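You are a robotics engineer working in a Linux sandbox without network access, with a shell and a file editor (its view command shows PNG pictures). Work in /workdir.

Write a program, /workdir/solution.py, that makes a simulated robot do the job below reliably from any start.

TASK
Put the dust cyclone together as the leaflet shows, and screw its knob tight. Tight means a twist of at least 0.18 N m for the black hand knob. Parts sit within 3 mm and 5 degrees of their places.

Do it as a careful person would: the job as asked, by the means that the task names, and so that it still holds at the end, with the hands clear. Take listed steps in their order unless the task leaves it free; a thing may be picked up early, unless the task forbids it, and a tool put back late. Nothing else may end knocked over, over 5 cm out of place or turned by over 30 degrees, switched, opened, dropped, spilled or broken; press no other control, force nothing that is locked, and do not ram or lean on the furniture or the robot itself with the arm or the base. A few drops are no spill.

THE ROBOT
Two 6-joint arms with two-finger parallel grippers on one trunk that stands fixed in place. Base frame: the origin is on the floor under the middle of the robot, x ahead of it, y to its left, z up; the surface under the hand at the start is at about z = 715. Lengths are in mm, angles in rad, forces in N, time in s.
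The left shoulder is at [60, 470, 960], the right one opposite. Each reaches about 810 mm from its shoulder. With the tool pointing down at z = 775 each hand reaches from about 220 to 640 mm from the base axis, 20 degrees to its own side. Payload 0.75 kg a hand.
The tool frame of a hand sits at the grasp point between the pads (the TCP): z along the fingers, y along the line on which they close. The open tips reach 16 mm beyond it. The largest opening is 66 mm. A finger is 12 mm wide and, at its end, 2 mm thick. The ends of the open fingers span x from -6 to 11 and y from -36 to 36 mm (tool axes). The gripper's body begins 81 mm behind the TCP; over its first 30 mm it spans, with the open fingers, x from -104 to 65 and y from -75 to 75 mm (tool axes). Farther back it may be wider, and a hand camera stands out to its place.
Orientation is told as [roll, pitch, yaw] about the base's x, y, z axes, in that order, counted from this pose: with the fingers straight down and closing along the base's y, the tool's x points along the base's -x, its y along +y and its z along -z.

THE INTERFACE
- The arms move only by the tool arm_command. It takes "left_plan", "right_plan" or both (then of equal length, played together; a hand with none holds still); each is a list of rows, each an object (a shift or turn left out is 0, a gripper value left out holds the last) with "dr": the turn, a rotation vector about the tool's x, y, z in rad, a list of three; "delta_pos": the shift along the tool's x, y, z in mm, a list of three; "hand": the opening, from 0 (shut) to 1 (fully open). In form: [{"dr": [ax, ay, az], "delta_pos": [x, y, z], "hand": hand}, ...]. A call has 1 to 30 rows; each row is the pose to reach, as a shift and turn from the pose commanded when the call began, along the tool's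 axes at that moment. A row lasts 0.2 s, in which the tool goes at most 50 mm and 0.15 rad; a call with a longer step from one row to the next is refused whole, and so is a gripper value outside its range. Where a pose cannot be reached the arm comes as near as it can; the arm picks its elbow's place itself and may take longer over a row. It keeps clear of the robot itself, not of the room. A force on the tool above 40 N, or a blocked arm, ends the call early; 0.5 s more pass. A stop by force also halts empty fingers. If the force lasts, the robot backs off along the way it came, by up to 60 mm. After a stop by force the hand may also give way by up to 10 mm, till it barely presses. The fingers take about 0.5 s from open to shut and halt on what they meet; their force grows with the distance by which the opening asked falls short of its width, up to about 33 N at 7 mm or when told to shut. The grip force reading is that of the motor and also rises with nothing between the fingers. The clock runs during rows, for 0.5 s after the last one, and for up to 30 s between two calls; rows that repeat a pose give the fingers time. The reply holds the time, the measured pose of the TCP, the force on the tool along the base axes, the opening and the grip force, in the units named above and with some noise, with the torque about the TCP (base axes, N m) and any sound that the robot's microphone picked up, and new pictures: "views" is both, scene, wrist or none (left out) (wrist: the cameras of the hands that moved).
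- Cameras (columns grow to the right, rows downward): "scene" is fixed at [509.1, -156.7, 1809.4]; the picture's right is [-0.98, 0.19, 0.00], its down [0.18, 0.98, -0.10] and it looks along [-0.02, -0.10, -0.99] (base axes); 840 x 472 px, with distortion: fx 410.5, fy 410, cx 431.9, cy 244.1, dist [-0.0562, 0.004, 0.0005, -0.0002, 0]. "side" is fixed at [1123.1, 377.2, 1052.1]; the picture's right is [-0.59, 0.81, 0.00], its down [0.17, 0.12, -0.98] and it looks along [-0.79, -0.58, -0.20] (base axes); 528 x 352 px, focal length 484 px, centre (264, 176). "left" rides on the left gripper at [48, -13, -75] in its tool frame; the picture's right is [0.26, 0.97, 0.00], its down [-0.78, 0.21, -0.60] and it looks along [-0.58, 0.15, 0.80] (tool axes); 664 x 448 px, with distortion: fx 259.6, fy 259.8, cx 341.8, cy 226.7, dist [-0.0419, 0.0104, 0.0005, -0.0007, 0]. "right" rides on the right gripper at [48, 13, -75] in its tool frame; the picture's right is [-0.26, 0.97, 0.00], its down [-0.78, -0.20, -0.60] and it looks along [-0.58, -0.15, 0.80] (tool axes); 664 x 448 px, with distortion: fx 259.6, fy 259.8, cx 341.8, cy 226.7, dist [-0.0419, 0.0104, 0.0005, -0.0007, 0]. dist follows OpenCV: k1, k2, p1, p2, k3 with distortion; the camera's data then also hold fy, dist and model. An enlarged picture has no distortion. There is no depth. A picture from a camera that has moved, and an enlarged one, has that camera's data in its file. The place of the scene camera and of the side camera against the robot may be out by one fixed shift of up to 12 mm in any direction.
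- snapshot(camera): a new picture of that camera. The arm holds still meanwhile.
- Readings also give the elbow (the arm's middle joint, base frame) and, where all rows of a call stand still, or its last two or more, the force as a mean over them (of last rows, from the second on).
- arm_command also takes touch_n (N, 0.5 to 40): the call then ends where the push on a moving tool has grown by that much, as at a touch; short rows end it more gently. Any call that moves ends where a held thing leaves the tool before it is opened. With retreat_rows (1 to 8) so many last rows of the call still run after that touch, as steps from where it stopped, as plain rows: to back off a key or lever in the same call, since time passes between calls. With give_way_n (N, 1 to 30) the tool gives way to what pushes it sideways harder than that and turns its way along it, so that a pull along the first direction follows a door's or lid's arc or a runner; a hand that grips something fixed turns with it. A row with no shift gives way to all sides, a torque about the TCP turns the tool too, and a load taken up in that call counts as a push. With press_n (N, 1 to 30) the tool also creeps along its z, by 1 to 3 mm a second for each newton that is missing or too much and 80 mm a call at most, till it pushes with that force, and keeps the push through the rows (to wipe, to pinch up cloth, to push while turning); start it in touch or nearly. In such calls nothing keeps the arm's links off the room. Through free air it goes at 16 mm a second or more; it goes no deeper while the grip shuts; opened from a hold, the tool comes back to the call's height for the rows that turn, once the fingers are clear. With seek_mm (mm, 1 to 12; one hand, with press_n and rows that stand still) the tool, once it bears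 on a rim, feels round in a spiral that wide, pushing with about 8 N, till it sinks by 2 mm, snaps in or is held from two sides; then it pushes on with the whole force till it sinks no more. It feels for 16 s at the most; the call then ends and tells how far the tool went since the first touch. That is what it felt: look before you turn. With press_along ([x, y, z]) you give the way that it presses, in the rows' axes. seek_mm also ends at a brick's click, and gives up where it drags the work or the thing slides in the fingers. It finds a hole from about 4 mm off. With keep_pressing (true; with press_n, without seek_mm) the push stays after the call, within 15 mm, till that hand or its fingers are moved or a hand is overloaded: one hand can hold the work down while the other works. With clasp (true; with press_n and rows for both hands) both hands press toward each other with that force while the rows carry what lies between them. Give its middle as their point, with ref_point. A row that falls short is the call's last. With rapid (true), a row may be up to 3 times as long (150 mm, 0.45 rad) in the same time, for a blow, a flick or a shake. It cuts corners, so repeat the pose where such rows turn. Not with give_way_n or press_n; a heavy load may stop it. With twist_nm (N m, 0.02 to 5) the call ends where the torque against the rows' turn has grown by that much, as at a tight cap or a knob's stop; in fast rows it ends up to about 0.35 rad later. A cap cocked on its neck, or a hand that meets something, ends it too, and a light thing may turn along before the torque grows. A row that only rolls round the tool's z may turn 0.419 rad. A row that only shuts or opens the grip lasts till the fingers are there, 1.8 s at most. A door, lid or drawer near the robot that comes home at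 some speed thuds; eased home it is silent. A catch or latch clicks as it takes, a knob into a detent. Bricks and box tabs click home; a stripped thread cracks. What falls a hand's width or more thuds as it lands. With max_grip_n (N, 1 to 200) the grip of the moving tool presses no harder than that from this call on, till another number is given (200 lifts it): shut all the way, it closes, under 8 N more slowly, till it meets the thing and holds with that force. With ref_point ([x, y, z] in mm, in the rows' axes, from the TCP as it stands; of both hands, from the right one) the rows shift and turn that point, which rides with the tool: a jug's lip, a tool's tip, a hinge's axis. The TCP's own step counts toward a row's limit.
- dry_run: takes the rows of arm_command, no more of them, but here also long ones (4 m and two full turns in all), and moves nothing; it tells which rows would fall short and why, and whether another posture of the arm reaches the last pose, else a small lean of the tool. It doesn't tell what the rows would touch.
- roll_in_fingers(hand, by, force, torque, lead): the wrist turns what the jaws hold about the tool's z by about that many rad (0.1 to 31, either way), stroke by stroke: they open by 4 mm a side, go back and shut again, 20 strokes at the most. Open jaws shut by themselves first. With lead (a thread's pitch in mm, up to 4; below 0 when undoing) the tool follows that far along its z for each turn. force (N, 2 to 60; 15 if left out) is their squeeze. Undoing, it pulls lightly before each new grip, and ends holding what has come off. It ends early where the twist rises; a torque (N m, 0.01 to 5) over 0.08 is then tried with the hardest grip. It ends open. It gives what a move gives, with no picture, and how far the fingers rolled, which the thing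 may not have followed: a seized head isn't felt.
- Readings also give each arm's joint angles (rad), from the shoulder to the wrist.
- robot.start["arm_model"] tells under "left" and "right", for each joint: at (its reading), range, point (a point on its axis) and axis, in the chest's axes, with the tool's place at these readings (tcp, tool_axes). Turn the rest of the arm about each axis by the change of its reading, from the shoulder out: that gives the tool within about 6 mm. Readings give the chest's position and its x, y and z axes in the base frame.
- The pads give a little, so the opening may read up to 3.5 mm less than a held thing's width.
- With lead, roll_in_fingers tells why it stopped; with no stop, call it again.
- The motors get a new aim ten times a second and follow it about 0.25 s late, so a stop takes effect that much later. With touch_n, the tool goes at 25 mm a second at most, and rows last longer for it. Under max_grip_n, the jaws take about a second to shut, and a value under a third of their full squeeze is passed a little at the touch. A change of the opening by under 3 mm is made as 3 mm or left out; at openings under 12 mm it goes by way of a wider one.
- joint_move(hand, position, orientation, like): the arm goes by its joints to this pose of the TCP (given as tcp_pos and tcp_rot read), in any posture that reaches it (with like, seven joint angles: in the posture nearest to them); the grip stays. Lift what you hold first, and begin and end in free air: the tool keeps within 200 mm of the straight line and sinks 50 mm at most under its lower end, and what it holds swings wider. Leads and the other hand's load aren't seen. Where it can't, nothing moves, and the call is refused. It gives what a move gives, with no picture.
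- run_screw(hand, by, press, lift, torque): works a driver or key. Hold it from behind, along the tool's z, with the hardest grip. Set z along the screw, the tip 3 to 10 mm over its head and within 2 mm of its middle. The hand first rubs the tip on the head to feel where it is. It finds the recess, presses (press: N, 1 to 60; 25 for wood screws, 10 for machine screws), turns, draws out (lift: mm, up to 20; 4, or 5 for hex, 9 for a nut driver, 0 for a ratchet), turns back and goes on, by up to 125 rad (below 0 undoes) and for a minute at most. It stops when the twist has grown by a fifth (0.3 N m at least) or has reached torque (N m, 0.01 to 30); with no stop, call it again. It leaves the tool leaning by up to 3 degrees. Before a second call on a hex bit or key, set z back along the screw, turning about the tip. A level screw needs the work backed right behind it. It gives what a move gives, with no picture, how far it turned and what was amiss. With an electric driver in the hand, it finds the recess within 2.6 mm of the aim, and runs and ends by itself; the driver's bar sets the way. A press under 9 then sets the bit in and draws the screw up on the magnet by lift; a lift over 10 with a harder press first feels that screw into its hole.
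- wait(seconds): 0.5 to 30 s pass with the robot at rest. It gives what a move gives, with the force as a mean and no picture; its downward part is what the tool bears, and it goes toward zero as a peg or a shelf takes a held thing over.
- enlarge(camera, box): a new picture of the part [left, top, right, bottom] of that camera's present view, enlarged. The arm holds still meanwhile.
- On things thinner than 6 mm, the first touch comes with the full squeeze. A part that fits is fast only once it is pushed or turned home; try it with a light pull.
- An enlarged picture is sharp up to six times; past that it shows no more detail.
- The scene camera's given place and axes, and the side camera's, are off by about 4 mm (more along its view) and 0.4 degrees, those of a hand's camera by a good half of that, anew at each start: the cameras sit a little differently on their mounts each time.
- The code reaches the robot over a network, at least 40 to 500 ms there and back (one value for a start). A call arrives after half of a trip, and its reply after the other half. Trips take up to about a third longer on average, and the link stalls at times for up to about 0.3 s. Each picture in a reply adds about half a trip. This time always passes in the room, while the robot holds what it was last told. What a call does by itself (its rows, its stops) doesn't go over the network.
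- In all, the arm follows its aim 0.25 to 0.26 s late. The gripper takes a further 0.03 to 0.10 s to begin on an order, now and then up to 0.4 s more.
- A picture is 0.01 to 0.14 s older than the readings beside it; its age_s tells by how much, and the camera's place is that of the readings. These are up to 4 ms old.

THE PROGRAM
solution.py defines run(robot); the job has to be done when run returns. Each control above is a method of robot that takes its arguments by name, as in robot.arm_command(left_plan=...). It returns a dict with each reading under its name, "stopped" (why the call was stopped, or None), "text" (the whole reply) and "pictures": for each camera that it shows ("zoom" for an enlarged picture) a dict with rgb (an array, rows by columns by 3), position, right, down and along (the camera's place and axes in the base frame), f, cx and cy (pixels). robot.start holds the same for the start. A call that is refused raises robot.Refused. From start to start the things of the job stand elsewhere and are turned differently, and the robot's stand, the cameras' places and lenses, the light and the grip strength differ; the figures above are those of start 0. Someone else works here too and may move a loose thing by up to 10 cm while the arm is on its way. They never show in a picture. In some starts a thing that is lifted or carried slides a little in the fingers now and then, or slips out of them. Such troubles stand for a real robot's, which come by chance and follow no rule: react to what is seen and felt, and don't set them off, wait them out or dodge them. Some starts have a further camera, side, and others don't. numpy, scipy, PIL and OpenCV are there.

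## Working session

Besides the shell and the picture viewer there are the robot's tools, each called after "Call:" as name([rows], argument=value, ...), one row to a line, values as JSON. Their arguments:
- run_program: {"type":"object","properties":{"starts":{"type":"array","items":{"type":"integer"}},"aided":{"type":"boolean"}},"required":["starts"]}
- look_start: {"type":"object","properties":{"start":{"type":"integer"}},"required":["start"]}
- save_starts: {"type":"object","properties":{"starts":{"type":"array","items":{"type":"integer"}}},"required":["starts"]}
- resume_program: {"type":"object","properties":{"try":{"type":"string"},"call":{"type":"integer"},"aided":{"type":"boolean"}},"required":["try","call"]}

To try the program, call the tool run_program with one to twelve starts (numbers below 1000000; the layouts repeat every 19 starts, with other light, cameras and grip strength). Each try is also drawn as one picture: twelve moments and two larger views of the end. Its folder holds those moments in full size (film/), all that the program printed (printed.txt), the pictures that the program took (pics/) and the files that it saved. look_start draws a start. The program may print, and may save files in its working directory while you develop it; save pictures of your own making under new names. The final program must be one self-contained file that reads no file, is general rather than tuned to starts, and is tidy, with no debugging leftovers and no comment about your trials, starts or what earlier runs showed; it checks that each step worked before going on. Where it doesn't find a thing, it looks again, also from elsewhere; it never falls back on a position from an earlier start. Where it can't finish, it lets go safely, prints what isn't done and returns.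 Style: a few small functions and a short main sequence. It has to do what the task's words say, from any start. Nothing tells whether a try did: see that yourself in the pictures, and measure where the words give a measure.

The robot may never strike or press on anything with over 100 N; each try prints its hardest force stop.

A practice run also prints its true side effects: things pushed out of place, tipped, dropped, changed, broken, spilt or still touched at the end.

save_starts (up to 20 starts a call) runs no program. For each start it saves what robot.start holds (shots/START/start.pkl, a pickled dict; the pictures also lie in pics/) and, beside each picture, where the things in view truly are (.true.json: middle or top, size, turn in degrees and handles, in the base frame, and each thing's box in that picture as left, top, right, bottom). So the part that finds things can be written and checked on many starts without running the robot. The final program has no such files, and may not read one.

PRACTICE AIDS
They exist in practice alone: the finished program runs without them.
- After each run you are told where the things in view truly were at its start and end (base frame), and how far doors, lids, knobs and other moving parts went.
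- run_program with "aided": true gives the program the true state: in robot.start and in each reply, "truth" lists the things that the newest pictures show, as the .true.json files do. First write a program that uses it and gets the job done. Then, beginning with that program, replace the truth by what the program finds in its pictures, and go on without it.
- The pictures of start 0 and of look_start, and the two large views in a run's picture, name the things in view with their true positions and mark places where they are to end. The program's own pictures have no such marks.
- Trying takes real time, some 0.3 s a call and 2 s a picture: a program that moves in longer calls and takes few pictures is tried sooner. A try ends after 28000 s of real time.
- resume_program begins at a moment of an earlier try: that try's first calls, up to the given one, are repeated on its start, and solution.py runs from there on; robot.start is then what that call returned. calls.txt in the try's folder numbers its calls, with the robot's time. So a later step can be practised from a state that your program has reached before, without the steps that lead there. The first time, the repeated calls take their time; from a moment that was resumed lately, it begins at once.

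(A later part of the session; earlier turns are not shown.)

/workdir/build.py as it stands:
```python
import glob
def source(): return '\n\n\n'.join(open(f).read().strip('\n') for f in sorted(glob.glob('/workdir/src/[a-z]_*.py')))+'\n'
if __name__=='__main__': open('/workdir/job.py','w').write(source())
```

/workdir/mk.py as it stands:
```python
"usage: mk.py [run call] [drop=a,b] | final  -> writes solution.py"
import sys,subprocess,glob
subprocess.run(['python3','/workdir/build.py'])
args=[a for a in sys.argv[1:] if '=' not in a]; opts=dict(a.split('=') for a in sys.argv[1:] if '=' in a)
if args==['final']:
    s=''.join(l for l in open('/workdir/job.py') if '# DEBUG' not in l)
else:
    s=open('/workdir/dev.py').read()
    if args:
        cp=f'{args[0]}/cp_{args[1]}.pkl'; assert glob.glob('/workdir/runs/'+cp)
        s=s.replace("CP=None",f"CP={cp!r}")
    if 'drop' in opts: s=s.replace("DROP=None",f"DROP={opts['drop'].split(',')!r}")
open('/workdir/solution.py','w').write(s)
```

View /workdir/tmp/a.png

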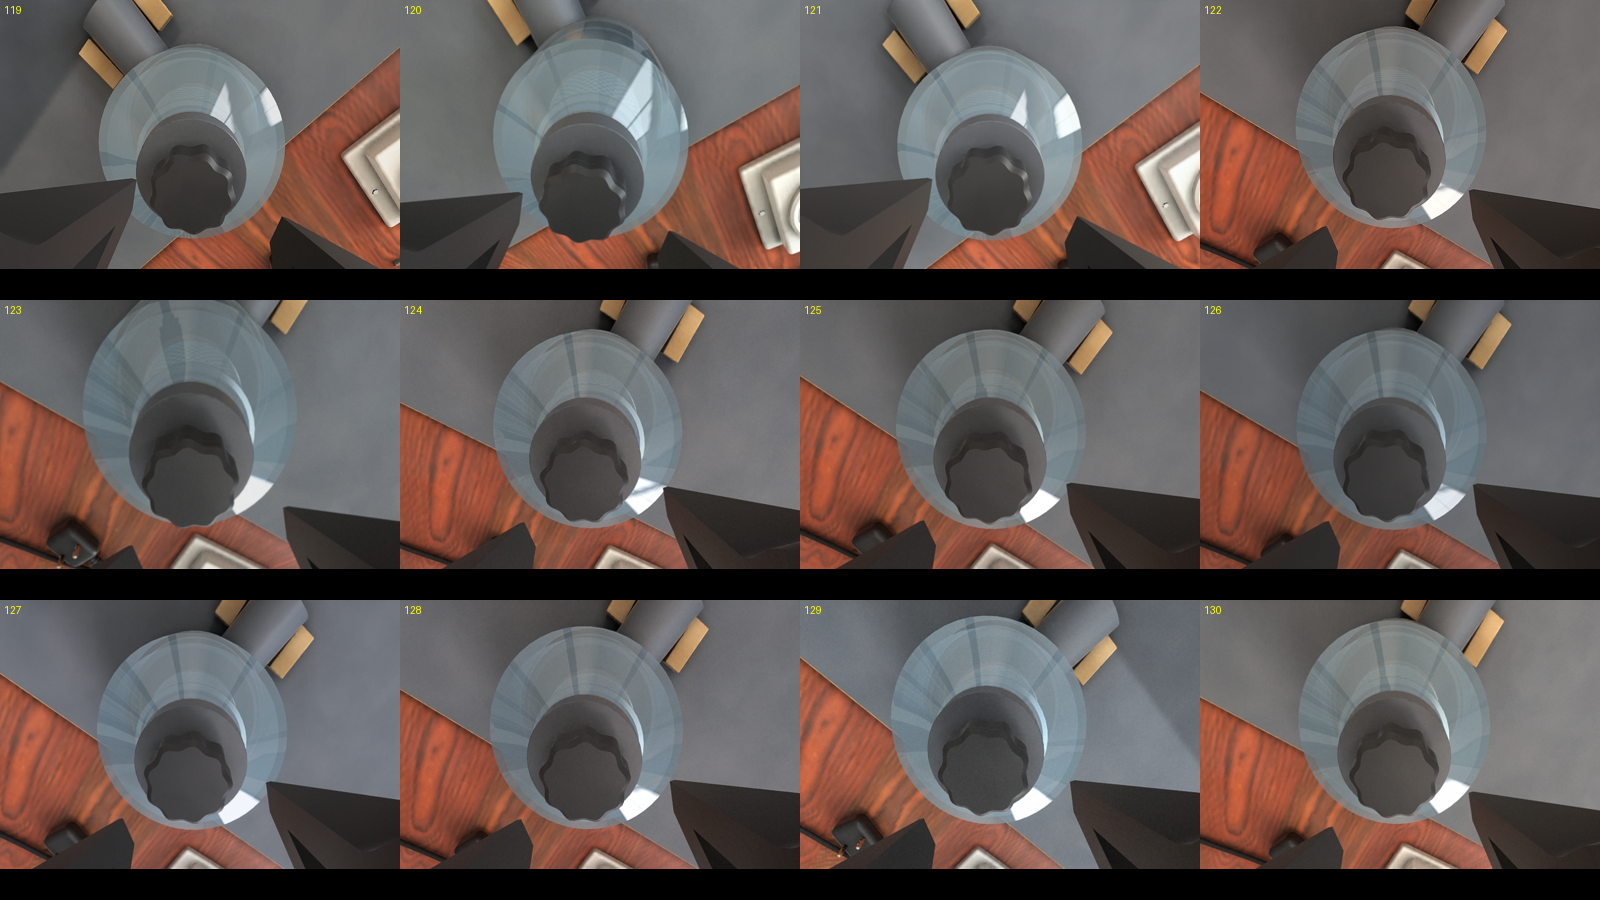

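Call:
run_program(starts=[131,132,133,134,135,136,137,214,311,408,505,602])

```text
start 131: the program ran to its end; ended at 736 s after 456 calls; force stops 0; side effects: none; picture: runs/042_start131/film.png
truly, at the start (base frame, mm): orange cone middle [410.0, 70.0, 749.0], turned 94.0 degrees; pleated filter middle [335.0, 213.0, 753.0], turned 10.0 degrees; mesh sleeve middle [395.0, -120.0, 753.0], turned 4.0 degrees; clear dome middle [365.0, -225.0, 774.0], turned -90.0 degrees; black hand knob middle [384.0, 135.0, 737.0], turned -119.0 degrees; cyclone foot middle [354.0, -20.0, 797.0], turned -90.0 degrees; grey job board middle [335.0, -20.0, 729.0], turned -90.0 degrees; hand vacuum cord middle [526.0, -325.0, 721.0]; black hand vacuum plug middle [545.0, -50.0, 734.0], turned -25.0 degrees; silver hand vacuum middle [634.0, -343.0, 797.0], turned 85.0 degrees; hand vacuum switch middle [711.0, -350.0, 864.0], turned to -11.0 degrees (shut -11.0, open 11.0); dust cup release button middle [712.0, -324.0, 826.0], slid to -0.0 (shut 0.0, open 3.0); cyclone leaflet middle [342.0, -550.0, 848.0], turned -96.0 degrees; steel parts dish middle [650.0, 225.0, 723.0], turned 94.0 degrees
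truly, at the end (base frame, mm): orange cone middle [371.0, -27.0, 756.0], turned 93.0 degrees; pleated filter middle [372.0, -26.0, 804.0], turned -94.0 degrees; mesh sleeve middle [372.0, -27.0, 804.0], turned 6.0 degrees; clear dome middle [372.0, -26.0, 809.0], turned -7.0 degrees; black hand knob middle [372.0, -25.0, 866.0], turned -97.0 degrees; cyclone leaflet middle [342.0, -550.0, 848.0], turned -96.0 degrees; hand vacuum cord middle [526.0, -325.0, 721.0]; hand vacuum switch middle [711.0, -350.0, 864.0], turned to -11.0 degrees (shut -11.0, open 11.0); silver hand vacuum middle [634.0, -343.0, 797.0], turned 85.0 degrees; yellow desk fan middle [698.0, -552.0, 862.0], turned 89.0 degrees; dust cup release button middle [712.0, -324.0, 826.0], slid to -0.0 (shut 0.0, open 3.0); fan rotor middle [714.0, -552.0, 870.0], turned to -0.0 degrees (shut 0.0, open 360.0); fan front grille middle [755.0, -552.0, 870.0], turned 89.0 degrees
truly, parts that move: hand vacuum switch turns from -11 (shut) to 11 (open) degrees: -11 at the start, -11 to -11 on the way, -11 at the end; dust cup release button slides from 0 (shut) to 3 (open) mm: -0 at the start, -0 to -0 on the way, -0 at the end; fan rotor turns from 0 (shut) to 360 (open) degrees: -0 at the start, -0 to -0 on the way, -0 at the end
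The cyclone is put together and its knob is tight.

start 132: the program ran to its end; ended at 571 s after 376 calls; force stops 0; side effects: none; picture: runs/042_start132/film.png
truly, at the start (base frame, mm): orange cone middle [350.0, 145.0, 749.0], turned -90.0 degrees; pleated filter middle [432.0, 288.0, 753.0], turned 69.0 degrees; mesh sleeve middle [326.0, 229.0, 753.0], turned -37.0 degrees; clear dome middle [433.0, -139.0, 774.0], turned -175.0 degrees; black hand knob middle [503.0, 98.0, 728.0], turned -172.0 degrees; cyclone foot middle [404.0, 30.0, 797.0], turned -90.0 degrees; grey job board middle [385.0, 30.0, 729.0], turned -90.0 degrees; steel parts dish middle [700.0, 275.0, 723.0], turned 94.0 degrees; black hand vacuum plug middle [595.0, 0.0, 734.0], turned -25.0 degrees; hand vacuum cord middle [576.0, -275.0, 721.0]
truly, at the end (base frame, mm): orange cone middle [420.0, 23.0, 755.0], turned -45.0 degrees; pleated filter middle [420.0, 24.0, 803.0], turned 39.0 degrees; mesh sleeve middle [420.0, 25.0, 803.0], turned 10.0 degrees; clear dome middle [420.0, 24.0, 808.0], turned -123.0 degrees; black hand knob middle [420.0, 24.0, 866.0], turned -170.0 degrees; cyclone leaflet middle [408.0, -490.0, 848.0], turned -89.0 degrees; hand vacuum cord middle [576.0, -275.0, 721.0]; yellow desk fan middle [748.0, -502.0, 862.0], turned 89.0 degrees; hand vacuum switch middle [761.0, -300.0, 864.0], turned to -11.0 degrees (shut -11.0, open 11.0); fan rotor middle [764.0, -502.0, 870.0], turned to -0.0 degrees (shut 0.0, open 360.0); silver hand vacuum middle [684.0, -293.0, 797.0], turned 85.0 degrees; fan speed knob middle [820.0, -444.0, 975.0], turned to 0.0 degrees (shut 0.0, open 100.0)
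truly, parts that move: fan speed knob turns from 0 (shut) to 100 (open) degrees: 0 at the start, 0 to 0 on the way, 0 at the end; fan rotor turns from 0 (shut) to 360 (open) degrees: -0 at the start, -0 to -0 on the way, -0 at the end; hand vacuum switch turns from -11 (shut) to 11 (open) degrees: -11 at the start, -11 to -11 on the way, -11 at the end
The cyclone is put together and its knob is tight.

start 133: the program ran to its end; ended at 614 s after 436 calls; force stops 0; side effects: none; picture: runs/042_start133/film.png
truly, at the start (base frame, mm): orange cone middle [433.0, -69.0, 749.0], turned 72.0 degrees; pleated filter middle [345.0, 125.0, 753.0], turned -142.0 degrees; mesh sleeve middle [317.0, -124.0, 753.0], turned 132.0 degrees; clear dome middle [415.0, -175.0, 774.0], turned -90.0 degrees; black hand knob middle [485.0, 173.0, 737.0], turned 76.0 degrees; cyclone foot middle [404.0, 30.0, 797.0], turned -90.0 degrees; grey job board middle [385.0, 30.0, 729.0], turned -90.0 degrees; hand vacuum cord middle [576.0, -275.0, 721.0]; black hand vacuum plug middle [595.0, 0.0, 734.0], turned -25.0 degrees; cyclone leaflet middle [372.0, -509.0, 848.0], turned -90.0 degrees; silver hand vacuum middle [684.0, -293.0, 797.0], turned 85.0 degrees; hand vacuum switch middle [761.0, -300.0, 864.0], turned to -11.0 degrees (shut -11.0, open 11.0); dust cup release button middle [762.0, -274.0, 826.0], slid to -0.0 (shut 0.0, open 3.0)
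truly, at the end (base frame, mm): orange cone middle [423.0, 24.0, 755.0], turned 87.0 degrees; pleated filter middle [422.0, 24.0, 803.0], turned -145.0 degrees; mesh sleeve middle [422.0, 24.0, 803.0], turned 158.0 degrees; clear dome middle [423.0, 25.0, 808.0], turned -6.0 degrees; black hand knob middle [423.0, 24.0, 866.0], turned 33.0 degrees; cyclone leaflet middle [372.0, -509.0, 848.0], turned -90.0 degrees; hand vacuum cord middle [576.0, -275.0, 721.0]; yellow desk fan middle [748.0, -502.0, 862.0], turned 89.0 degrees; hand vacuum switch middle [761.0, -300.0, 864.0], turned to -11.0 degrees (shut -11.0, open 11.0); silver hand vacuum middle [684.0, -293.0, 797.0], turned 85.0 degrees; fan rotor middle [764.0, -502.0, 870.0], turned to -0.0 degrees (shut 0.0, open 360.0); fan speed knob middle [820.0, -444.0, 975.0], turned to 0.0 degrees (shut 0.0, open 100.0)
truly, parts that move: hand vacuum switch turns from -11 (shut) to 11 (open) degrees: -11 at the start, -11 to -11 on the way, -11 at the end; dust cup release button slides from 0 (shut) to 3 (open) mm: -0 at the start, -0 to -0 on the way, -0 at the end; fan rotor turns from 0 (shut) to 360 (open) degrees: -0 at the start, -0 to -0 on the way, -0 at the end; fan speed knob turns from 0 (shut) to 100 (open) degrees: 0 at the start, 0 to 0 on the way, 0 at the end
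The cyclone is put together and its knob is tight.

start 134: the program ran to its end; ended at 778 s after 510 calls; force stops 0; side effects: none; picture: runs/042_start134/film.png
truly, at the start (base frame, mm): orange cone middle [406.0, 209.0, 749.0], turned -123.0 degrees; pleated filter middle [308.0, 223.0, 753.0], turned -71.0 degrees; mesh sleeve middle [345.0, -80.0, 753.0], turned -90.0 degrees; clear dome middle [339.0, -182.0, 774.0], turned 110.0 degrees; black hand knob middle [489.0, 196.0, 737.0], turned 155.0 degrees; cyclone foot middle [404.0, 30.0, 797.0], turned -90.0 degrees; grey job board middle [385.0, 30.0, 729.0], turned -90.0 degrees; black hand vacuum plug middle [595.0, 0.0, 734.0], turned -25.0 degrees
truly, at the end (base frame, mm): orange cone middle [425.0, 25.0, 755.0], turned 165.0 degrees; pleated filter middle [425.0, 25.0, 803.0], turned 3.0 degrees; mesh sleeve middle [425.0, 25.0, 803.0], turned -90.0 degrees; clear dome middle [425.0, 25.0, 808.0], turned -175.0 degrees; black hand knob middle [424.0, 25.0, 865.0], turned 82.0 degrees; cyclone leaflet middle [389.0, -515.0, 848.0], turned -91.0 degrees; hand vacuum cord middle [576.0, -275.0, 721.0]; yellow desk fan middle [748.0, -502.0, 862.0], turned 89.0 degrees; hand vacuum switch middle [761.0, -300.0, 864.0], turned to -11.0 degrees (shut -11.0, open 11.0); silver hand vacuum middle [684.0, -293.0, 797.0], turned 85.0 degrees; fan rotor middle [764.0, -502.0, 870.0], turned to -0.0 degrees (shut 0.0, open 360.0)
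truly, parts that move: hand vacuum switch turns from -11 (shut) to 11 (open) degrees: -11 at the start, -11 to -11 on the way, -11 at the end; fan rotor turns from 0 (shut) to 360 (open) degrees: -0 at the start, -0 to -0 on the way, -0 at the end; fan speed knob turns from 0 (shut) to 100 (open) degrees: 0 at the start, 0 to 0 on the way, 0 at the end; dust cup release button slides from 0 (shut) to 3 (open) mm: -0 at the start, -0 to -0 on the way, -0 at the end
The cyclone is put together and its knob is tight.

start 135: the program ran to its end; ended at 746 s after 443 calls; force stops 0; side effects: none; picture: runs/042_start135/film.png
truly, at the start (base frame, mm): orange cone middle [397.0, 164.0, 749.0], turned -156.0 degrees; pleated filter middle [478.0, 213.0, 753.0], turned -97.0 degrees; mesh sleeve middle [313.0, -250.0, 753.0], turned 154.0 degrees; clear dome middle [419.0, -202.0, 774.0], turned 100.0 degrees; black hand knob middle [436.0, 72.0, 737.0], turned 14.0 degrees; cyclone foot middle [404.0, -20.0, 797.0], turned -90.0 degrees; grey job board middle [385.0, -20.0, 729.0], turned -90.0 degrees
truly, at the end (base frame, mm): orange cone middle [421.0, -26.0, 756.0], turned -112.0 degrees; pleated filter middle [421.0, -26.0, 804.0], turned -172.0 degrees; mesh sleeve middle [422.0, -25.0, 804.0], turned 5.0 degrees; clear dome middle [421.0, -26.0, 809.0], turned 156.0 degrees; black hand knob middle [422.0, -25.0, 866.0], turned -12.0 degrees; cyclone leaflet middle [390.0, -559.0, 848.0], turned -87.0 degrees; hand vacuum cord middle [576.0, -325.0, 721.0]; hand vacuum switch middle [761.0, -350.0, 864.0], turned to -11.0 degrees (shut -11.0, open 11.0); silver hand vacuum middle [684.0, -343.0, 797.0], turned 85.0 degrees
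truly, parts that move: dust cup release button slides from 0 (shut) to 3 (open) mm: -0 at the start, -0 to -0 on the way, -0 at the end; hand vacuum switch turns from -11 (shut) to 11 (open) degrees: -11 at the start, -11 to -11 on the way, -11 at the end
The cyclone is put together and its knob is tight.

start 136: the program ran to its end; ended at 684 s after 454 calls; force stops 0; side effects: none; picture: runs/042_start136/film.png
truly, at the start (base frame, mm): orange cone middle [406.0, 91.0, 749.0], turned -7.0 degrees; pleated filter middle [329.0, 164.0, 753.0], turned 50.0 degrees; mesh sleeve middle [267.0, -281.0, 753.0], turned 131.0 degrees; clear dome middle [383.0, -288.0, 774.0], turned 28.0 degrees; black hand knob middle [405.0, -184.0, 737.0], turned -109.0 degrees; cyclone foot middle [354.0, -70.0, 797.0], turned -90.0 degrees; grey job board middle [335.0, -70.0, 729.0], turned -90.0 degrees; black hand vacuum plug middle [545.0, -100.0, 734.0], turned -25.0 degrees; hand vacuum cord middle [526.0, -375.0, 721.0]; steel parts dish middle [650.0, 175.0, 723.0], turned 94.0 degrees
truly, at the end (base frame, mm): orange cone middle [369.0, -76.0, 755.0], turned 36.0 degrees; pleated filter middle [369.0, -75.0, 803.0], turned 110.0 degrees; mesh sleeve middle [370.0, -76.0, 803.0], turned -156.0 degrees; clear dome middle [369.0, -75.0, 808.0], turned 102.0 degrees; black hand knob middle [370.0, -75.0, 866.0], turned -137.0 degrees; cyclone leaflet middle [338.0, -595.0, 848.0], turned -89.0 degrees; hand vacuum cord middle [526.0, -375.0, 721.0]; hand vacuum switch middle [711.0, -400.0, 864.0], turned to -11.0 degrees (shut -11.0, open 11.0); silver hand vacuum middle [634.0, -393.0, 797.0], turned 85.0 degrees; dust cup release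 button middle [712.0, -374.0, 826.0], slid to -0.0 (shut 0.0, open 3.0); fan speed knob middle [770.0, -544.0, 975.0], turned to 0.0 degrees (shut 0.0, open 100.0); yellow desk fan middle [698.0, -601.0, 862.0], turned 90.0 degrees; fan rotor middle [714.0, -601.0, 870.0], turned to -0.0 degrees (shut 0.0, open 360.0)
truly, parts that move: dust cup release button slides from 0 (shut) to 3 (open) mm: -0 at the start, -0 to -0 on the way, -0 at the end; hand vacuum switch turns from -11 (shut) to 11 (open) degrees: -11 at the start, -11 to -11 on the way, -11 at the end; fan speed knob turns from 0 (shut) to 100 (open) degrees: 0 at the start, 0 to 0 on the way, 0 at the end; fan rotor turns from 0 (shut) to 360 (open) degrees: -0 at the start, -0 to -0 on the way, -0 at the end
Trying again: the right arm was stopped in row 5 (right hand): the held thing left the tool.
The cyclone is put together and its knob is tight.

start 137: the program ran to its end; ended at 788 s after 551 calls; force stops 0; side effects: none; picture: runs/042_start137/film.png
truly, at the start (base frame, mm): orange cone middle [320.0, 13.0, 749.0], turned 103.0 degrees; pleated filter middle [477.0, 121.0, 753.0], turned -40.0 degrees; mesh sleeve middle [333.0, -217.0, 753.0], turned 71.0 degrees; clear dome middle [368.0, -337.0, 774.0], turned -174.0 degrees; black hand knob middle [437.0, 24.0, 737.0], turned -105.0 degrees; hand vacuum cord middle [576.0, -425.0, 721.0]; cyclone leaflet middle [396.0, -638.0, 848.0], turned -91.0 degrees; silver hand vacuum middle [684.0, -443.0, 797.0], turned 85.0 degrees; cyclone foot middle [404.0, -120.0, 797.0], turned -90.0 degrees; hand vacuum switch middle [761.0, -450.0, 864.0], turned to -11.0 degrees (shut -11.0, open 11.0); dust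 cup release button middle [762.0, -424.0, 826.0], slid to -0.0 (shut 0.0, open 3.0); grey job board middle [385.0, -120.0, 729.0], turned -90.0 degrees; black hand vacuum plug middle [595.0, -150.0, 734.0], turned -25.0 degrees; yellow desk fan middle [748.0, -652.0, 862.0], turned 89.0 degrees; fan rotor middle [764.0, -652.0, 870.0], turned to -0.0 degrees (shut 0.0, open 360.0)
truly, at the end (base frame, mm): orange cone middle [424.0, -127.0, 755.0], turned 73.0 degrees; pleated filter middle [425.0, -126.0, 803.0], turned -119.0 degrees; mesh sleeve middle [425.0, -127.0, 803.0], turned 64.0 degrees; clear dome middle [425.0, -126.0, 808.0], turned -132.0 degrees; black hand knob middle [425.0, -126.0, 866.0], turned -137.0 degrees; cyclone leaflet middle [396.0, -638.0, 848.0], turned -91.0 degrees; hand vacuum cord middle [576.0, -425.0, 721.0]; cyclone foot middle [405.0, -124.0, 798.0], turned -96.0 degrees; hand vacuum switch middle [761.0, -450.0, 864.0], turned to -11.0 degrees (shut -11.0, open 11.0); silver hand vacuum middle [684.0, -443.0, 797.0], turned 85.0 degrees; grey job board middle [385.0, -120.0, 729.0], turned -90.0 degrees
truly, parts that move: hand vacuum switch turns from -11 (shut) to 11 (open) degrees: -11 at the start, -11 to -11 on the way, -11 at the end; dust cup release button slides from 0 (shut) to 3 (open) mm: -0 at the start, -0 to -0 on the way, -0 at the end; fan rotor turns from 0 (shut) to 360 (open) degrees: -0 at the start, -0 to -0 on the way, -0 at the end
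Trying again: the right arm was stopped in row 4 (right hand): the held thing left the tool.
Trying again: the right arm was stopped in row 6 (right hand): the held thing left the tool.
Trying again: the right arm was stopped in row 5 (right hand): the held thing left the tool.
Trying again: the right arm was stopped in row 5 (right hand): the held thing left the tool.
The cyclone is put together and its knob is tight.

start 214: the program ran to its end; ended at 665 s after 392 calls; force stops 0; side effects: none; picture: runs/042_start214/film.png
truly, at the start (base frame, mm): orange cone middle [339.0, 130.0, 749.0], turned -110.0 degrees; pleated filter middle [236.0, 283.0, 753.0], turned 49.0 degrees; mesh sleeve middle [245.0, -80.0, 753.0], turned -90.0 degrees; clear dome middle [315.0, -175.0, 774.0], turned -90.0 degrees; black hand knob middle [312.0, 296.0, 737.0], turned -3.0 degrees; grit crumb by the sockets middle [539.0, 223.0, 718.0], turned 22.0 degrees; grit crumb by the sockets middle [536.0, 194.0, 717.0], turned 55.0 degrees; cyclone foot middle [304.0, 30.0, 797.0], turned -90.0 degrees; grey job board middle [285.0, 30.0, 729.0], turned -90.0 degrees; steel parts dish middle [600.0, 275.0, 723.0], turned 94.0 degrees; black hand vacuum plug middle [495.0, 0.0, 734.0], turned -25.0 degrees
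truly, at the end (base frame, mm): orange cone middle [321.0, 28.0, 755.0], turned -121.0 degrees; pleated filter middle [320.0, 27.0, 803.0], turned 73.0 degrees; mesh sleeve middle [321.0, 28.0, 803.0], turned -162.0 degrees; clear dome middle [321.0, 28.0, 808.0], turned -6.0 degrees; black hand knob middle [320.0, 27.0, 865.0], turned -45.0 degrees; cyclone leaflet middle [277.0, -516.0, 848.0], turned -92.0 degrees; yellow desk fan middle [648.0, -502.0, 862.0], turned 89.0 degrees; hand vacuum switch middle [661.0, -300.0, 864.0], turned to -11.0 degrees (shut -11.0, open 11.0); fan rotor middle [664.0, -502.0, 870.0], turned to -0.0 degrees (shut 0.0, open 360.0); silver hand vacuum middle [584.0, -293.0, 797.0], turned 85.0 degrees; hand vacuum cord middle [476.0, -275.0, 721.0]; dust cup release button middle [662.0, -274.0, 826.0], slid to -0.0 (shut 0.0, open 3.0); fan front grille middle [705.0, -502.0, 870.0], turned 89.0 degrees; grit crumb by the sockets middle [539.0, 223.0, 718.0], turned 22.0 degrees; steel parts dish middle [600.0, 275.0, 723.0], turned 94.0 degrees; grit crumb by the sockets middle [536.0, 194.0, 717.0], turned 55.0 degrees
truly, parts that move: hand vacuum switch turns from -11 (shut) to 11 (open) degrees: -11 at the start, -11 to -11 on the way, -11 at the end; fan rotor turns from 0 (shut) to 360 (open) degrees: -0 at the start, -0 to -0 on the way, -0 at the end; dust cup release button slides from 0 (shut) to 3 (open) mm: -0 at the start, -0 to -0 on the way, -0 at the end
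The cyclone is put together and its knob is tight.

start 311: the program ran to its end; ended at 664 s after 482 calls; force stops 0; side effects: none; picture: runs/042_start311/film.png
truly, at the start (base frame, mm): orange cone middle [307.0, 172.0, 749.0], turned -109.0 degrees; pleated filter middle [319.0, 258.0, 753.0], turned 178.0 degrees; mesh sleeve middle [261.0, -158.0, 753.0], turned -162.0 degrees; clear dome middle [407.0, -99.0, 774.0], turned 172.0 degrees; black hand knob middle [411.0, 172.0, 737.0], turned 158.0 degrees; cyclone foot middle [353.0, 30.0, 797.0], turned -90.0 degrees; grey job board middle [335.0, 30.0, 729.0], turned -90.0 degrees; black hand vacuum plug middle [545.0, 0.0, 734.0], turned -25.0 degrees; hand vacuum cord middle [526.0, -275.0, 721.0]
truly, at the end (base frame, mm): orange cone middle [373.0, 24.0, 756.0], turned -115.0 degrees; pleated filter middle [374.0, 24.0, 804.0], turned 145.0 degrees; mesh sleeve middle [374.0, 25.0, 804.0], turned 55.0 degrees; clear dome middle [374.0, 24.0, 809.0], turned 172.0 degrees; black hand knob middle [374.0, 24.0, 866.0], turned 124.0 degrees; cyclone leaflet middle [338.0, -483.0, 848.0], turned -87.0 degrees; yellow desk fan middle [698.0, -501.0, 862.0], turned 90.0 degrees; hand vacuum cord middle [526.0, -275.0, 721.0]; hand vacuum switch middle [711.0, -300.0, 864.0], turned to -11.0 degrees (shut -11.0, open 11.0); fan rotor middle [714.0, -501.0, 870.0], turned to -0.0 degrees (shut 0.0, open 360.0); silver hand vacuum middle [634.0, -293.0, 797.0], turned 85.0 degrees; dust cup release button middle [712.0, -274.0, 826.0], slid to -0.0 (shut 0.0, open 3.0); fan front grille middle [756.0, -502.0, 870.0], turned 90.0 degrees; steel parts dish middle [650.0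, 275.0, 723.0], turned 94.0 degrees
truly, parts that move: hand vacuum switch turns from -11 (shut) to 11 (open) degrees: -11 at the start, -11 to -11 on the way, -11 at the end; dust cup release button slides from 0 (shut) to 3 (open) mm: -0 at the start, -0 to -0 on the way, -0 at the end; fan rotor turns from 0 (shut) to 360 (open) degrees: -0 at the start, -0 to -0 on the way, -0 at the end
The cyclone is put together and its knob is tight.

start 408: the program ran to its end; ended at 1574 s after 1086 calls; force stops 0; side effects: none; picture: runs/042_start408/film.png
truly, at the start (base frame, mm): orange cone middle [493.0, 276.0, 737.0], turned 127.0 degrees; pleated filter middle [409.0, 101.0, 753.0], turned -160.0 degrees; mesh sleeve middle [369.0, -189.0, 753.0], turned -115.0 degrees; clear dome middle [490.0, -147.0, 774.0], turned 12.0 degrees; black hand knob middle [536.0, 223.0, 737.0], turned 8.0 degrees; cyclone foot middle [454.0, -20.0, 797.0], turned -90.0 degrees; grey job board middle [435.0, -20.0, 729.0], turned -90.0 degrees; black hand vacuum plug middle [645.0, -50.0, 734.0], turned -25.0 degrees
truly, at the end (base frame, mm): orange cone middle [464.0, -20.0, 755.0], turned 75.0 degrees; pleated filter middle [464.0, -20.0, 803.0], turned 127.0 degrees; mesh sleeve middle [463.0, -20.0, 803.0], turned 62.0 degrees; clear dome middle [465.0, -20.0, 808.0], turned 48.0 degrees; black hand knob middle [464.0, -20.0, 865.0], turned -80.0 degrees; cyclone leaflet middle [436.0, -537.0, 848.0], turned -93.0 degrees; hand vacuum cord middle [626.0, -325.0, 721.0]
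truly, parts that move: hand vacuum switch turns from -11 (shut) to 11 (open) degrees: -11 at the start, -11 to -11 on the way, -11 at the end
Trying again: the sleeve is no longer where it was.
The cyclone is put together and its knob is tight.

start 505: the program ran to its end; ended at 823 s after 497 calls; force stops 0; side effects: none; picture: runs/042_start505/film.png
truly, at the start (base frame, mm): orange cone middle [505.0, 83.0, 744.0], turned 15.0 degrees; pleated filter middle [395.0, 233.0, 753.0], turned 135.0 degrees; mesh sleeve middle [345.0, -197.0, 753.0], turned -127.0 degrees; clear dome middle [461.0, -136.0, 774.0], turned -93.0 degrees; black hand knob middle [471.0, 164.0, 737.0], turned 17.0 degrees; cyclone foot middle [404.0, -20.0, 797.0], turned -90.0 degrees; grey job board middle [385.0, -20.0, 729.0], turned -90.0 degrees; black hand vacuum plug middle [595.0, -50.0, 734.0], turned -25.0 degrees; hand vacuum cord middle [576.0, -325.0, 721.0]
truly, at the end (base frame, mm): orange cone middle [422.0, -27.0, 755.0], turned 8.0 degrees; pleated filter middle [422.0, -26.0, 803.0], turned -178.0 degrees; mesh sleeve middle [423.0, -26.0, 803.0], turned -51.0 degrees; clear dome middle [422.0, -26.0, 808.0], turned -87.0 degrees; black hand knob middle [422.0, -26.0, 866.0], turned 7.0 degrees; cyclone leaflet middle [374.0, -550.0, 848.0], turned -89.0 degrees; hand vacuum cord middle [576.0, -325.0, 721.0]; hand vacuum switch middle [761.0, -350.0, 864.0], turned to -11.0 degrees (shut -11.0, open 11.0); silver hand vacuum middle [684.0, -343.0, 797.0], turned 85.0 degrees; yellow desk fan middle [748.0, -552.0, 862.0], turned 89.0 degrees; dust cup release button middle [762.0, -324.0, 826.0], slid to -0.0 (shut 0.0, open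 3.0)
truly, parts that move: dust cup release button slides from 0 (shut) to 3 (open) mm: -0 at the start, -0 to -0 on the way, -0 at the end; hand vacuum switch turns from -11 (shut) to 11 (open) degrees: -11 at the start, -11 to -11 on the way, -11 at the end; fan speed knob turns from 0 (shut) to 100 (open) degrees: 0 at the start, 0 to 0 on the way, 0 at the end
The cyclone is put together and its knob is tight.

start 602: the program ran to its end; ended at 723 s after 521 calls; force stops 0; side effects: none; picture: runs/042_start602/film.png
truly, at the start (base frame, mm): orange cone middle [336.0, 244.0, 737.0], turned 176.0 degrees; pleated filter middle [428.0, 124.0, 753.0], turned 40.0 degrees; mesh sleeve middle [372.0, -170.0, 753.0], turned 67.0 degrees; clear dome middle [350.0, -286.0, 774.0], turned 143.0 degrees; black hand knob middle [418.0, 19.0, 737.0], turned -95.0 degrees; cyclone foot middle [354.0, -70.0, 797.0], turned -90.0 degrees; grey job board middle [335.0, -70.0, 729.0], turned -90.0 degrees; black hand vacuum plug middle [545.0, -100.0, 734.0], turned -25.0 degrees; hand vacuum cord middle [526.0, -375.0, 721.0]; steel parts dish middle [650.0, 175.0, 723.0], turned 94.0 degrees
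truly, at the end (base frame, mm): orange cone middle [371.0, -76.0, 755.0], turned 10.0 degrees; pleated filter middle [371.0, -76.0, 803.0], turned -33.0 degrees; mesh sleeve middle [372.0, -76.0, 803.0], turned 69.0 degrees; clear dome middle [371.0, -75.0, 808.0], turned -173.0 degrees; black hand knob middle [371.0, -76.0, 866.0], turned -84.0 degrees; cyclone leaflet middle [332.0, -614.0, 848.0], turned -85.0 degrees; hand vacuum cord middle [526.0, -375.0, 721.0]; hand vacuum switch middle [711.0, -400.0, 864.0], turned to -11.0 degrees (shut -11.0, open 11.0); silver hand vacuum middle [634.0, -393.0, 797.0], turned 85.0 degrees; dust cup release button middle [712.0, -374.0, 826.0], slid to -0.0 (shut 0.0, open 3.0); fan speed knob middle [770.0, -544.0, 975.0], turned to 0.0 degrees (shut 0.0, open 100.0); yellow desk fan middle [698.0, -602.0, 862.0], turned 89.0 degrees; fan rotor middle [714.0, -602.0, 870.0], turned to -0.0 degrees (shut 0.0, open 360.0); cyclone foot middle [351.0, -74.0, 797.0], turned -95.0 degrees
truly, parts that move: hand vacuum switch turns from -11 (shut) to 11 (open) degrees: -11 at the start, -11 to -11 on the way, -11 at the end; fan speed knob turns from 0 (shut) to 100 (open) degrees: 0 at the start, 0 to 0 on the way, 0 at the end; dust cup release button slides from 0 (shut) to 3 (open) mm: -0 at the start, -0 to -0 on the way, -0 at the end; fan rotor turns from 0 (shut) to 360 (open) degrees: -0 at the start, -0 to -0 on the way, -0 at the end
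The cyclone is put together and its knob is tight.
```

```bash
cd /workdir; python3 - <<'EOF'
import sys
for s in (136,137,408):
    L=[l.split() for l in open(f'runs/042_start{s}/calls.txt') if l[0].isdigit()]
    out=[];n=0
    for l in L:
        if l[3]=='arm_command': n+=1
        else:
            out.append(f"{n if n else ''}{'[' if n else ''}{l[3][0].upper()}{l[0]}"+(']' if n else '')); n=0
    print(s,' '.join(out),n)
EOF
head -5 runs/042_start137/calls.txt; grep -v -E "arm_command$|enlarge$|snapshot$" runs/042_start137/calls.txt | head
```

```text
136 5[S6] E7 2[E10] 3[E14] 3[E18] 3[E22] 6[E29] 3[E33] 3[E37] 3[E41] 6[S48] E49 E50 E51 E52 E53 E54 E55 E56 E57 E58 E59 E60 E61 2[S64] E65 E66 E67 E68 E69 E70 5[S76] E77 3[E81] 4[E86] 1[E88] 5[E94] 6[E101] 5[E107] 8[E116] 2[E119] 4[E124] 1[E126] 3[E130] 7[E138] 7[E146] 8[E155] 7[E163] 5[E169] 1[E171] 3[E175] 4[E180] 11[E192] 5[E198] 2[E201] 4[E206] 1[E208] 3[E212] 4[E217] 6[E224] 5[E230] 2[E233] 4[E238] 1[E240] 11[S252] E253 E254 2[E257] 4[E262] 1[E264] 5[E270] 3[E274] 9[E284] 3[E288] 3[E292] E293 1[E295] 2[E298] 4[E303] 4[E308] 4[E313] 4[E318] 4[E323] 2[E326] 4[E331] 3[E335] 4[E340] 3[E344] 24[E369] 24[E394] 3[E398] 24[E423] 25[E449] E450 4
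137 5[S6] E7 2[E10] 3[E14] 3[E18] 3[E22] 6[E29] 2[E32] 3[E36] 2[E39] 6[S46] E47 E48 E49 E50 E51 E52 E53 E54 E55 E56 E57 E58 E59 2[S62] E63 E64 2[E67] 3[E71] 1[E73] 3[E77] 3[E81] 4[E86] 8[E95] 6[E102] 4[E107] 4[E112] 6[E119] 4[E124] 6[E131] 8[E140] 6[E147] 4[E152] 2[E155] 3[E159] 3[E163] 7[E171] 5[E177] 2[E180] 5[E186] 1[E188] 3[E192] 6[S199] E200 2[E203] 5[E209] 1[E211] 9[S221] E222 3[E226] 5[E232] 1[E234] 3[E238] 6[S245] E246 2[E249] 5[E255] 1[E257] 9[S267] E268 3[E272] 4[E277] 1[E279] 4[E284] 3[E288] 5[E294] 5[E300] 3[E304] 4[E309] 4[E314] 4[E319] 4[E324] 6[E331] 3[E335] 3[E339] E340 1[E342] 1[E344] 4[E349] 4[E354] 4[E359] 4[E364] 4[E369] 1[E371] 4[E376] 4[E381] 1[E383] 24[E408] 24[E433] 24[E458] 24[E483] 24[E508] 24[E533] 12[E546] E547 4
408 4[S5] E6 2[E9] 3[E13] 3[E17] 3[E21] 7[E29] 2[E32] 3[E36] 2[E39] 6[S46] E47 E48 E49 E50 E51 E52 E53 E54 E55 E56 E57 E58 E59 E60 E61 E62 E63 2[S66] E67 E68 E69 E70 E71 E72 4[S77] E78 E79 E80 E81 E82 2[S85] E86 E87 E88 E89 E90 4[S95] E96 E97 E98 E99 E100 2[S103] E104 E105 E106 E107 E108 4[S113] E114 4[E119] 6[E126] 1[E128] 4[E133] 4[E138] 12[E151] 8[E160] 2[E163] 4[E168] 1[E170] 6[E177] 5[E183] 11[E195] 7[E203] 7[E211] 5[E217] 1[E219] 3[S223] E224 4[E229] 5[E235] 1[E237] 4[E242] 4[E247] 11[E259] 5[E265] 3[E269] 4[E274] 1[E276] 3[E280] 3[E284] 3[E288] 5[E294] 7[E302] 5[E308] 3[E312] 5[E318] 4[E323] 2[E326] 4[E331] 8[E340] E341 1[E343] 3[E347] 3[E351] 5[E357] 2[E360] 4[E365] 3[E369] 4[E374] 3[E378] 1[E380] 24[E405] 3[E409] 24[E434] 3[E438] 24[E463] 3[E467] 2[E470] 24[E495] 24[E520] 2[E523] 24[E548] 3[E552] 24[E577] 3[E581] 3[E585] 24[E610] 3[E614] 3[E618] 27[E646] 1[E648] 24[E673] 3[E677] 24[E702] 24[E727] 3[E731] 3[E735] 27[E763] 2[E766] 28[E795] E796 1[E798] 2[E801] 4[E806] 3[E810] 4[E815] 3[E819] 3[E823] 27[E851] 3[E855] 24[E880] 24[E905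] 1[E907] 24[E932] 3[E936] 24[E961] 3[E965] 3[E969] 27[E997] 2[E1000] 24[E1025] 3[E1029] 24[E1054] 25[E1080] E1081 5
1 5.0 s arm_command
2 6.2 s arm_command
3 7.1 s arm_command
4 11.5 s arm_command
5 12.4 s arm_command
```

View /workdir/runs/042_start137/film.png

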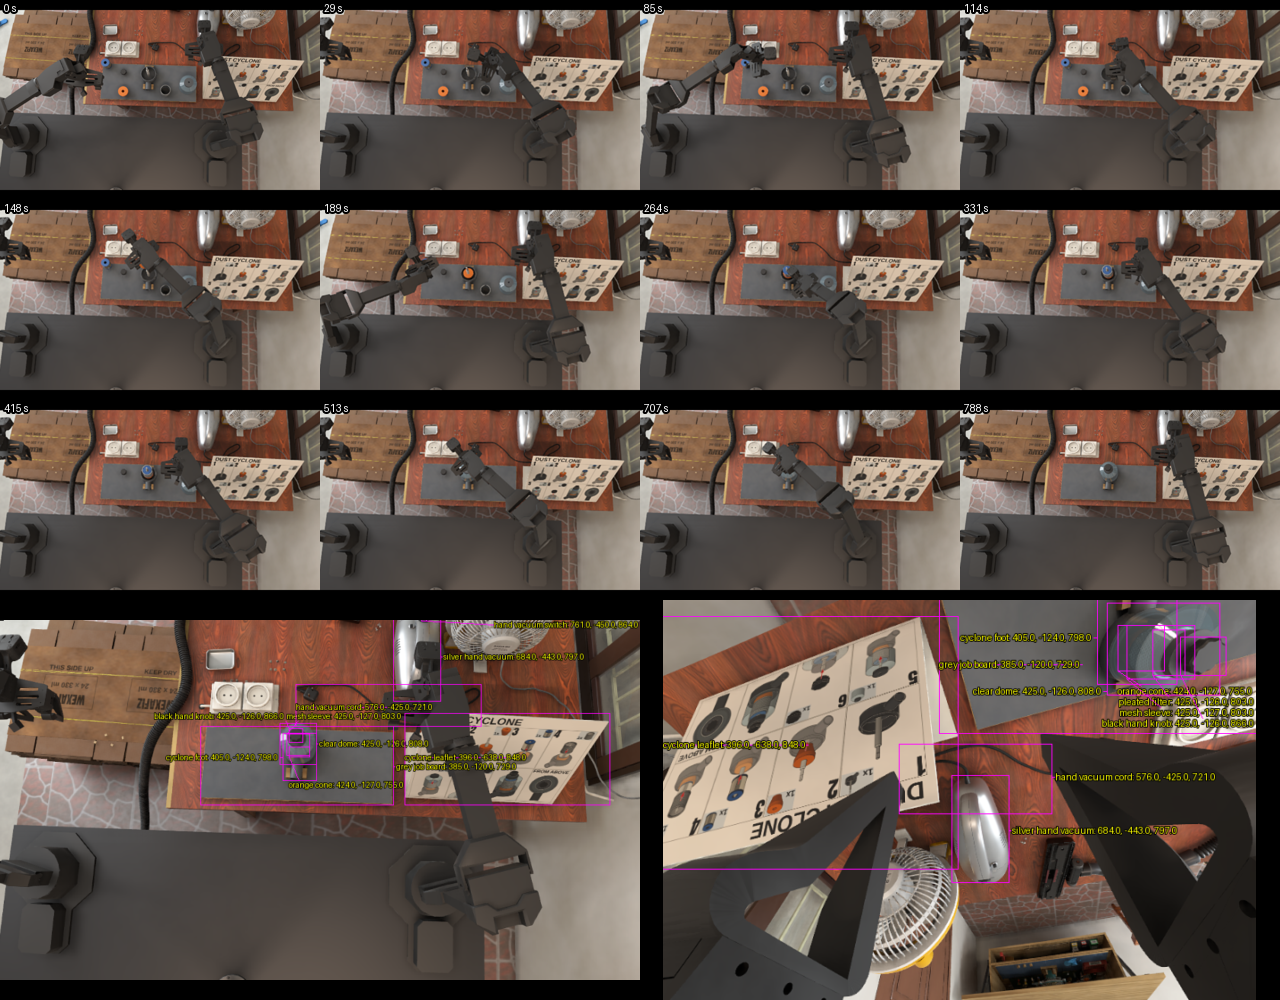

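View /workdir/runs/042_start408/film.png

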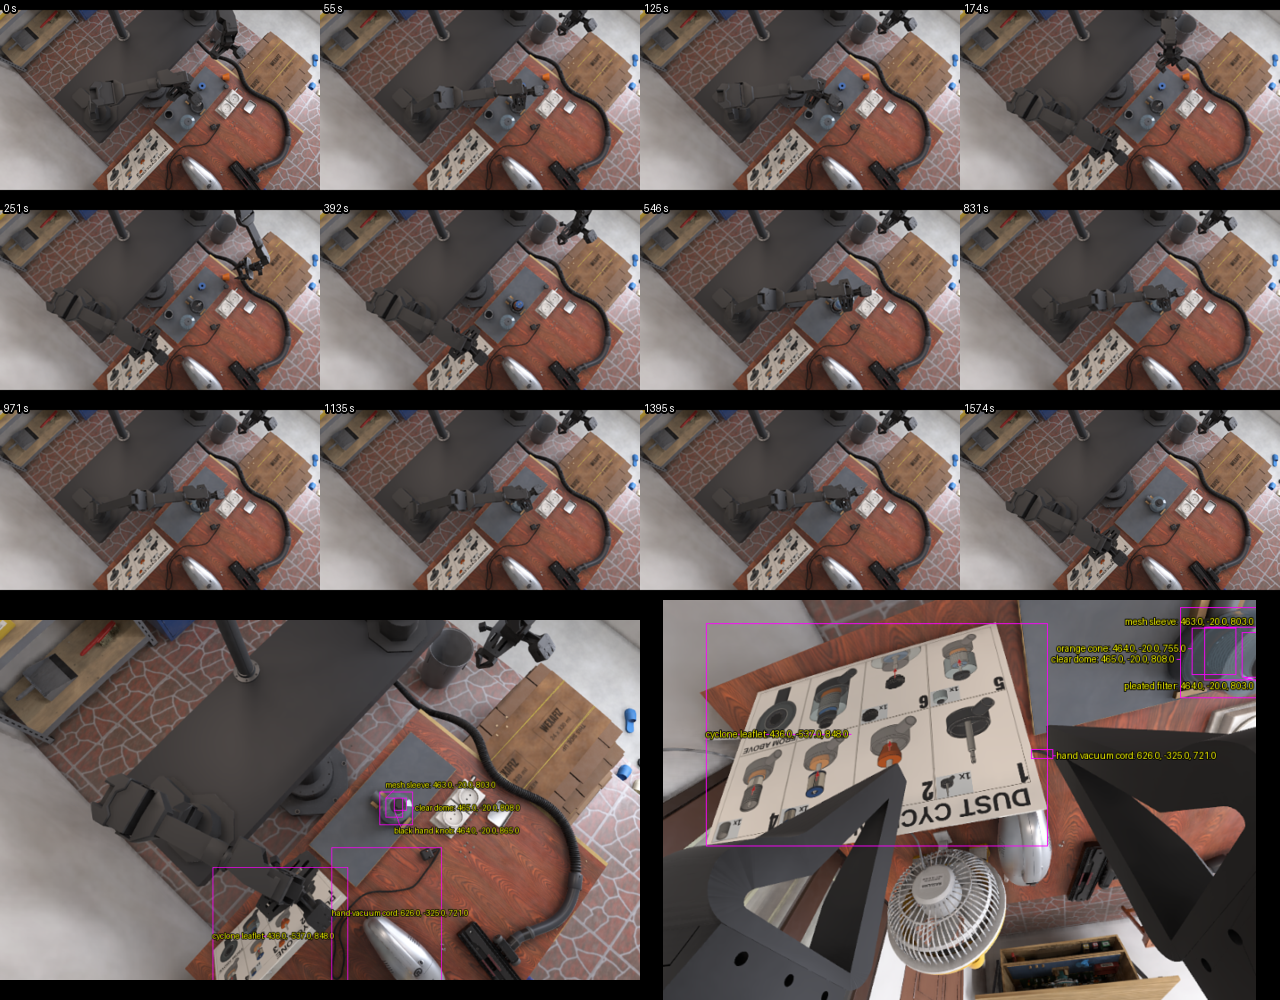

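```bash
cd /workdir; cat dev.py; cat hooks.py | head -120; python3 mk.py
```

```text
import sys,os,time,traceback; sys.path.insert(0,'/workdir')
import hooks
from job import *
CP=None
DROP=None
def run(robot):
    sys.stdout=open('out.txt','w',buffering=1)
    hooks.install()
    if DROP: hooks.drops(DROP,robot)
    try:
        if CP: J=hooks.restore(robot,CP)
        else:
            R=hooks.Counted(robot); J=Job(R)
            J.persist(J.survey)
        for p in J.parts[:4]:
            if not p.seated: J.persist(J.install,p)
        J.persist(J.install if DROP else J.fasten,J.parts[4])
        J.persist(J.withdraw)
        print('DONE')
    except Exception as e:
        traceback.print_exc(file=sys.stdout); print(repr(e),file=sys.__stdout__)
    finally: hooks.save()
"dev logging around job.py"
import numpy as np, cv2, pickle, time, job
from job import *
np.set_printoptions(suppress=True,precision=1,linewidth=200)
NAMES={'orange cone':'cone','pleated filter':'filter','mesh sleeve':'sleeve','clear dome':'dome','black hand knob':'knob','cyclone foot':'foot'}
TRUE={}; LOG=[]; N=[0]; DEPTH=[0]
def name(shape):
    for k in 'FOOT CONE FILTER SLEEVE DOME KNOB'.split():
        if shape is getattr(job,k): return k.lower()
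    return 'stack'
def overlay(view,shape,T,text=''):
    im=np.uint8(view.rgb[...,::-1]).copy()
    for u in view.outline(shape,T)[1]: cv2.circle(im,(int(u[0]*16),int(u[1]*16)),20,(0,255,0),-1,cv2.LINE_AA,4)
    cv2.putText(im,text,(5,25),0,.8,(0,255,255),2)
    return im
def tilt(T): return np.degrees(T[:2,2])
def record(view,name,**k):
    if view.lens['rgb'].dtype!=np.uint8: view.lens['rgb']=np.uint8(view.lens['rgb']+.5)
    LOG.append(dict(n=N[0],name=name,lens=view.lens,camera=view.camera,tool=view.tool,width=getattr(view,'width',None),**k))
def view_of(L): return View(L['lens'],L['camera'],L['tool'],L['width'])
def install(verbose=True):
    def logged(f,tag):
        def g(view,shape,T,*a,**k):
            DEPTH[0]+=1; t0=time.time()
            try: q,S=f(view,shape,T,*a,**k)
            finally: DEPTH[0]-=1
            if DEPTH[0]: return q,S
            N[0]+=1
            print(f'  [{N[0]}] {tag} {name(shape)} q={q:.2f} at',S[:3,3],'tilt',tilt(S),'moved',S[:3,3]-T[:3,3],'in tool',between(view.tool,S)[:3,3],f'{time.time()-t0:.1f}s',*([('true',TRUE[name(shape)]['centre'],TRUE[name(shape)]['tilt'])] if name(shape) in TRUE else []))
            cv2.imwrite(f'o{N[0]:03d}.jpg',overlay(view,shape,S,f'{N[0]} {name(shape)} {q:.2f}'))
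            record(view,name(shape),T0=T,T=S,q=q,sections=len(shape.sections))
            return q,S
        return g
    job.locate=logged(job.locate,'locate'); job.recognise=logged(job.recognise,'recog')
    _cand=job.candidates
    def candidates(view,shape,turns,*a):
        t0=time.time(); C=_cand(view,shape,turns,*a); print('  candidates',shape.name,len(turns),[T[:3,3].round().tolist() for T in C],f'{time.time()-t0:.1f}s')
        if not any(L['lens'] is view.lens for L in LOG[-30:]): record(view,'survey',foot=pose((a[0][0][0]+190,a[0][1][0]+300,a[1])))
        return C
    job.candidates=candidates
    _init=View.__init__
    def init(self,picture,camera,tool,width=None):
        _init(self,picture,camera,tool,width); self.width=width
    View.__init__=init
    _move=Arm.move
    def move(self,goal,within=4.0,point=GRIP,*a,**k):
        n=getattr(self,'calls',0)
        r=_move(self,goal,within,point,*a,**k)
        if verbose: print(f'  move {self.side} to',goal[:3,3],f'within {within} miss',apply(self.pose,point)-apply(goal,point),'calls',self.calls-n,'t',self.reply['clock'])
        return r
    Arm.move=move
    _command=Arm.command
    def command(self,*a,**o):
        self.calls=getattr(self,'calls',0)+1
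        _command(self,*a,**o)
    Arm.command=command
    _fingers=Arm.fingers
    def fingers(self,*a,**k):
        _fingers(self,*a,**k)
        if a[0]==0: print('  fingers',a,self.width,self.reply[self.side+'_finger_force'],'t',self.reply['clock'])
    Arm.fingers=fingers
    _let=Job.let_go
    def let_go(self):
        checkpoint(self,''); _let(self)
    Job.let_go=let_go
    _cal=job.calibrate
    def calibrate(arms):
        F=_cal(arms)
        res=[[(between(F,a.forward(q+a.offsets)@s)@[0,0,100,1])[:3]-[0,0,100] for q,s in a.sightings] for a in arms]
        print('  calib foot',F[:3,3],[np.degrees(a.offsets) for a in arms],'res',[np.abs(r).max(0) if r else None for r in res])
        return F
    job.calibrate=calibrate
def truth(robot):
    return {NAMES.get(t['name'],t['name']):t for t in robot.start['truth']}
def save(): pickle.dump(LOG,open('log.pkl','wb'))
class Counted:
    def __init__(s,robot,n=0): s._r=robot; s.n=n; s.start=robot.start; s.Refused=robot.Refused
    def __getattr__(s,k):
        f=getattr(s._r,k)
        def g(**a):
            s.n+=1; r=f(**a)
            if k in ('enlarge','snapshot') and r.get('truth'): TRUE.update({NAMES.get(t['name'],t['name']):t for t in r['truth']})
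            return r
        return g
NCP=[0]
def shape_name(s): return next((k for k in 'FOOT CONE FILTER SLEEVE DOME KNOB CLOSED'.split() if s is getattr(job,k)),None)
class Pk(pickle.Pickler):
    def persistent_id(self,o):
        if isinstance(o,Counted): return 'robot'
        if isinstance(o,Shape): return shape_name(o)
def checkpoint(J,tag):
    n=J.robot.n
    for a in J.arms: a.reply={k:v for k,v in a.reply.items() if k!='pictures'}
    Pk(open(f'cp_{n}.pkl','wb')).dump((n,J)); print('CHECKPOINT',tag,'call',n,'t',max(a.reply['clock'] for a in J.arms))
def restore(robot,path):
    import glob
    R=Counted(robot)
    class Up(pickle.Unpickler):
        def persistent_load(self,k): return R if k=='robot' else getattr(job,k)
    R.n,J=Up(open(glob.glob('/workdir/runs/'+path)[0],'rb')).load()
    for p,f in zip(J.parts,make_parts()):
        for k in 'stack width grip mouth narrow release seat rests redness lightest'.split(): setattr(p,k,getattr(f,k))
        if p.seated: J.foot.shape=p.stack
    return J
def drops(names,robot):
    "test only: opens the fingers once for each named part, part-way up"
    todo=set(names); rng=np.random.default_rng(int(abs(robot.start['left_tcp_pos'][0])*10)); _place=Job.place
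    def place(self,facing):
        arm=self.arm
        if arm.part.name in todo:
            todo.discard(arm.part.name); h=rng.uniform(20,110)
            a=rng.uniform(0,6.3); t=np.radians(rng.uniform(15,40))
            for _ in range(30):
                G=arm.within_reach(turned(pose(h*Z)@arm.pose,t*np.array([np.cos(a),np.sin(a),0]),arm.pose[:3,3]+h*Z),585)
                if arm.strain(G)<5 and lean(G)>2.3: break
                a=rng.uniform(0,6.3)
            arm.step(arm.within_reach(pose(h*Z)@arm.pose,590),20)
            arm.step(G,20)
            print('DROP',arm.part.name,'from',round(arm.part.shape.lowest(arm.pose@arm.held)-BOARD),'tilt',round(np.degrees(lean(arm.pose@arm.held))))
            arm.fingers(OPEN)
```

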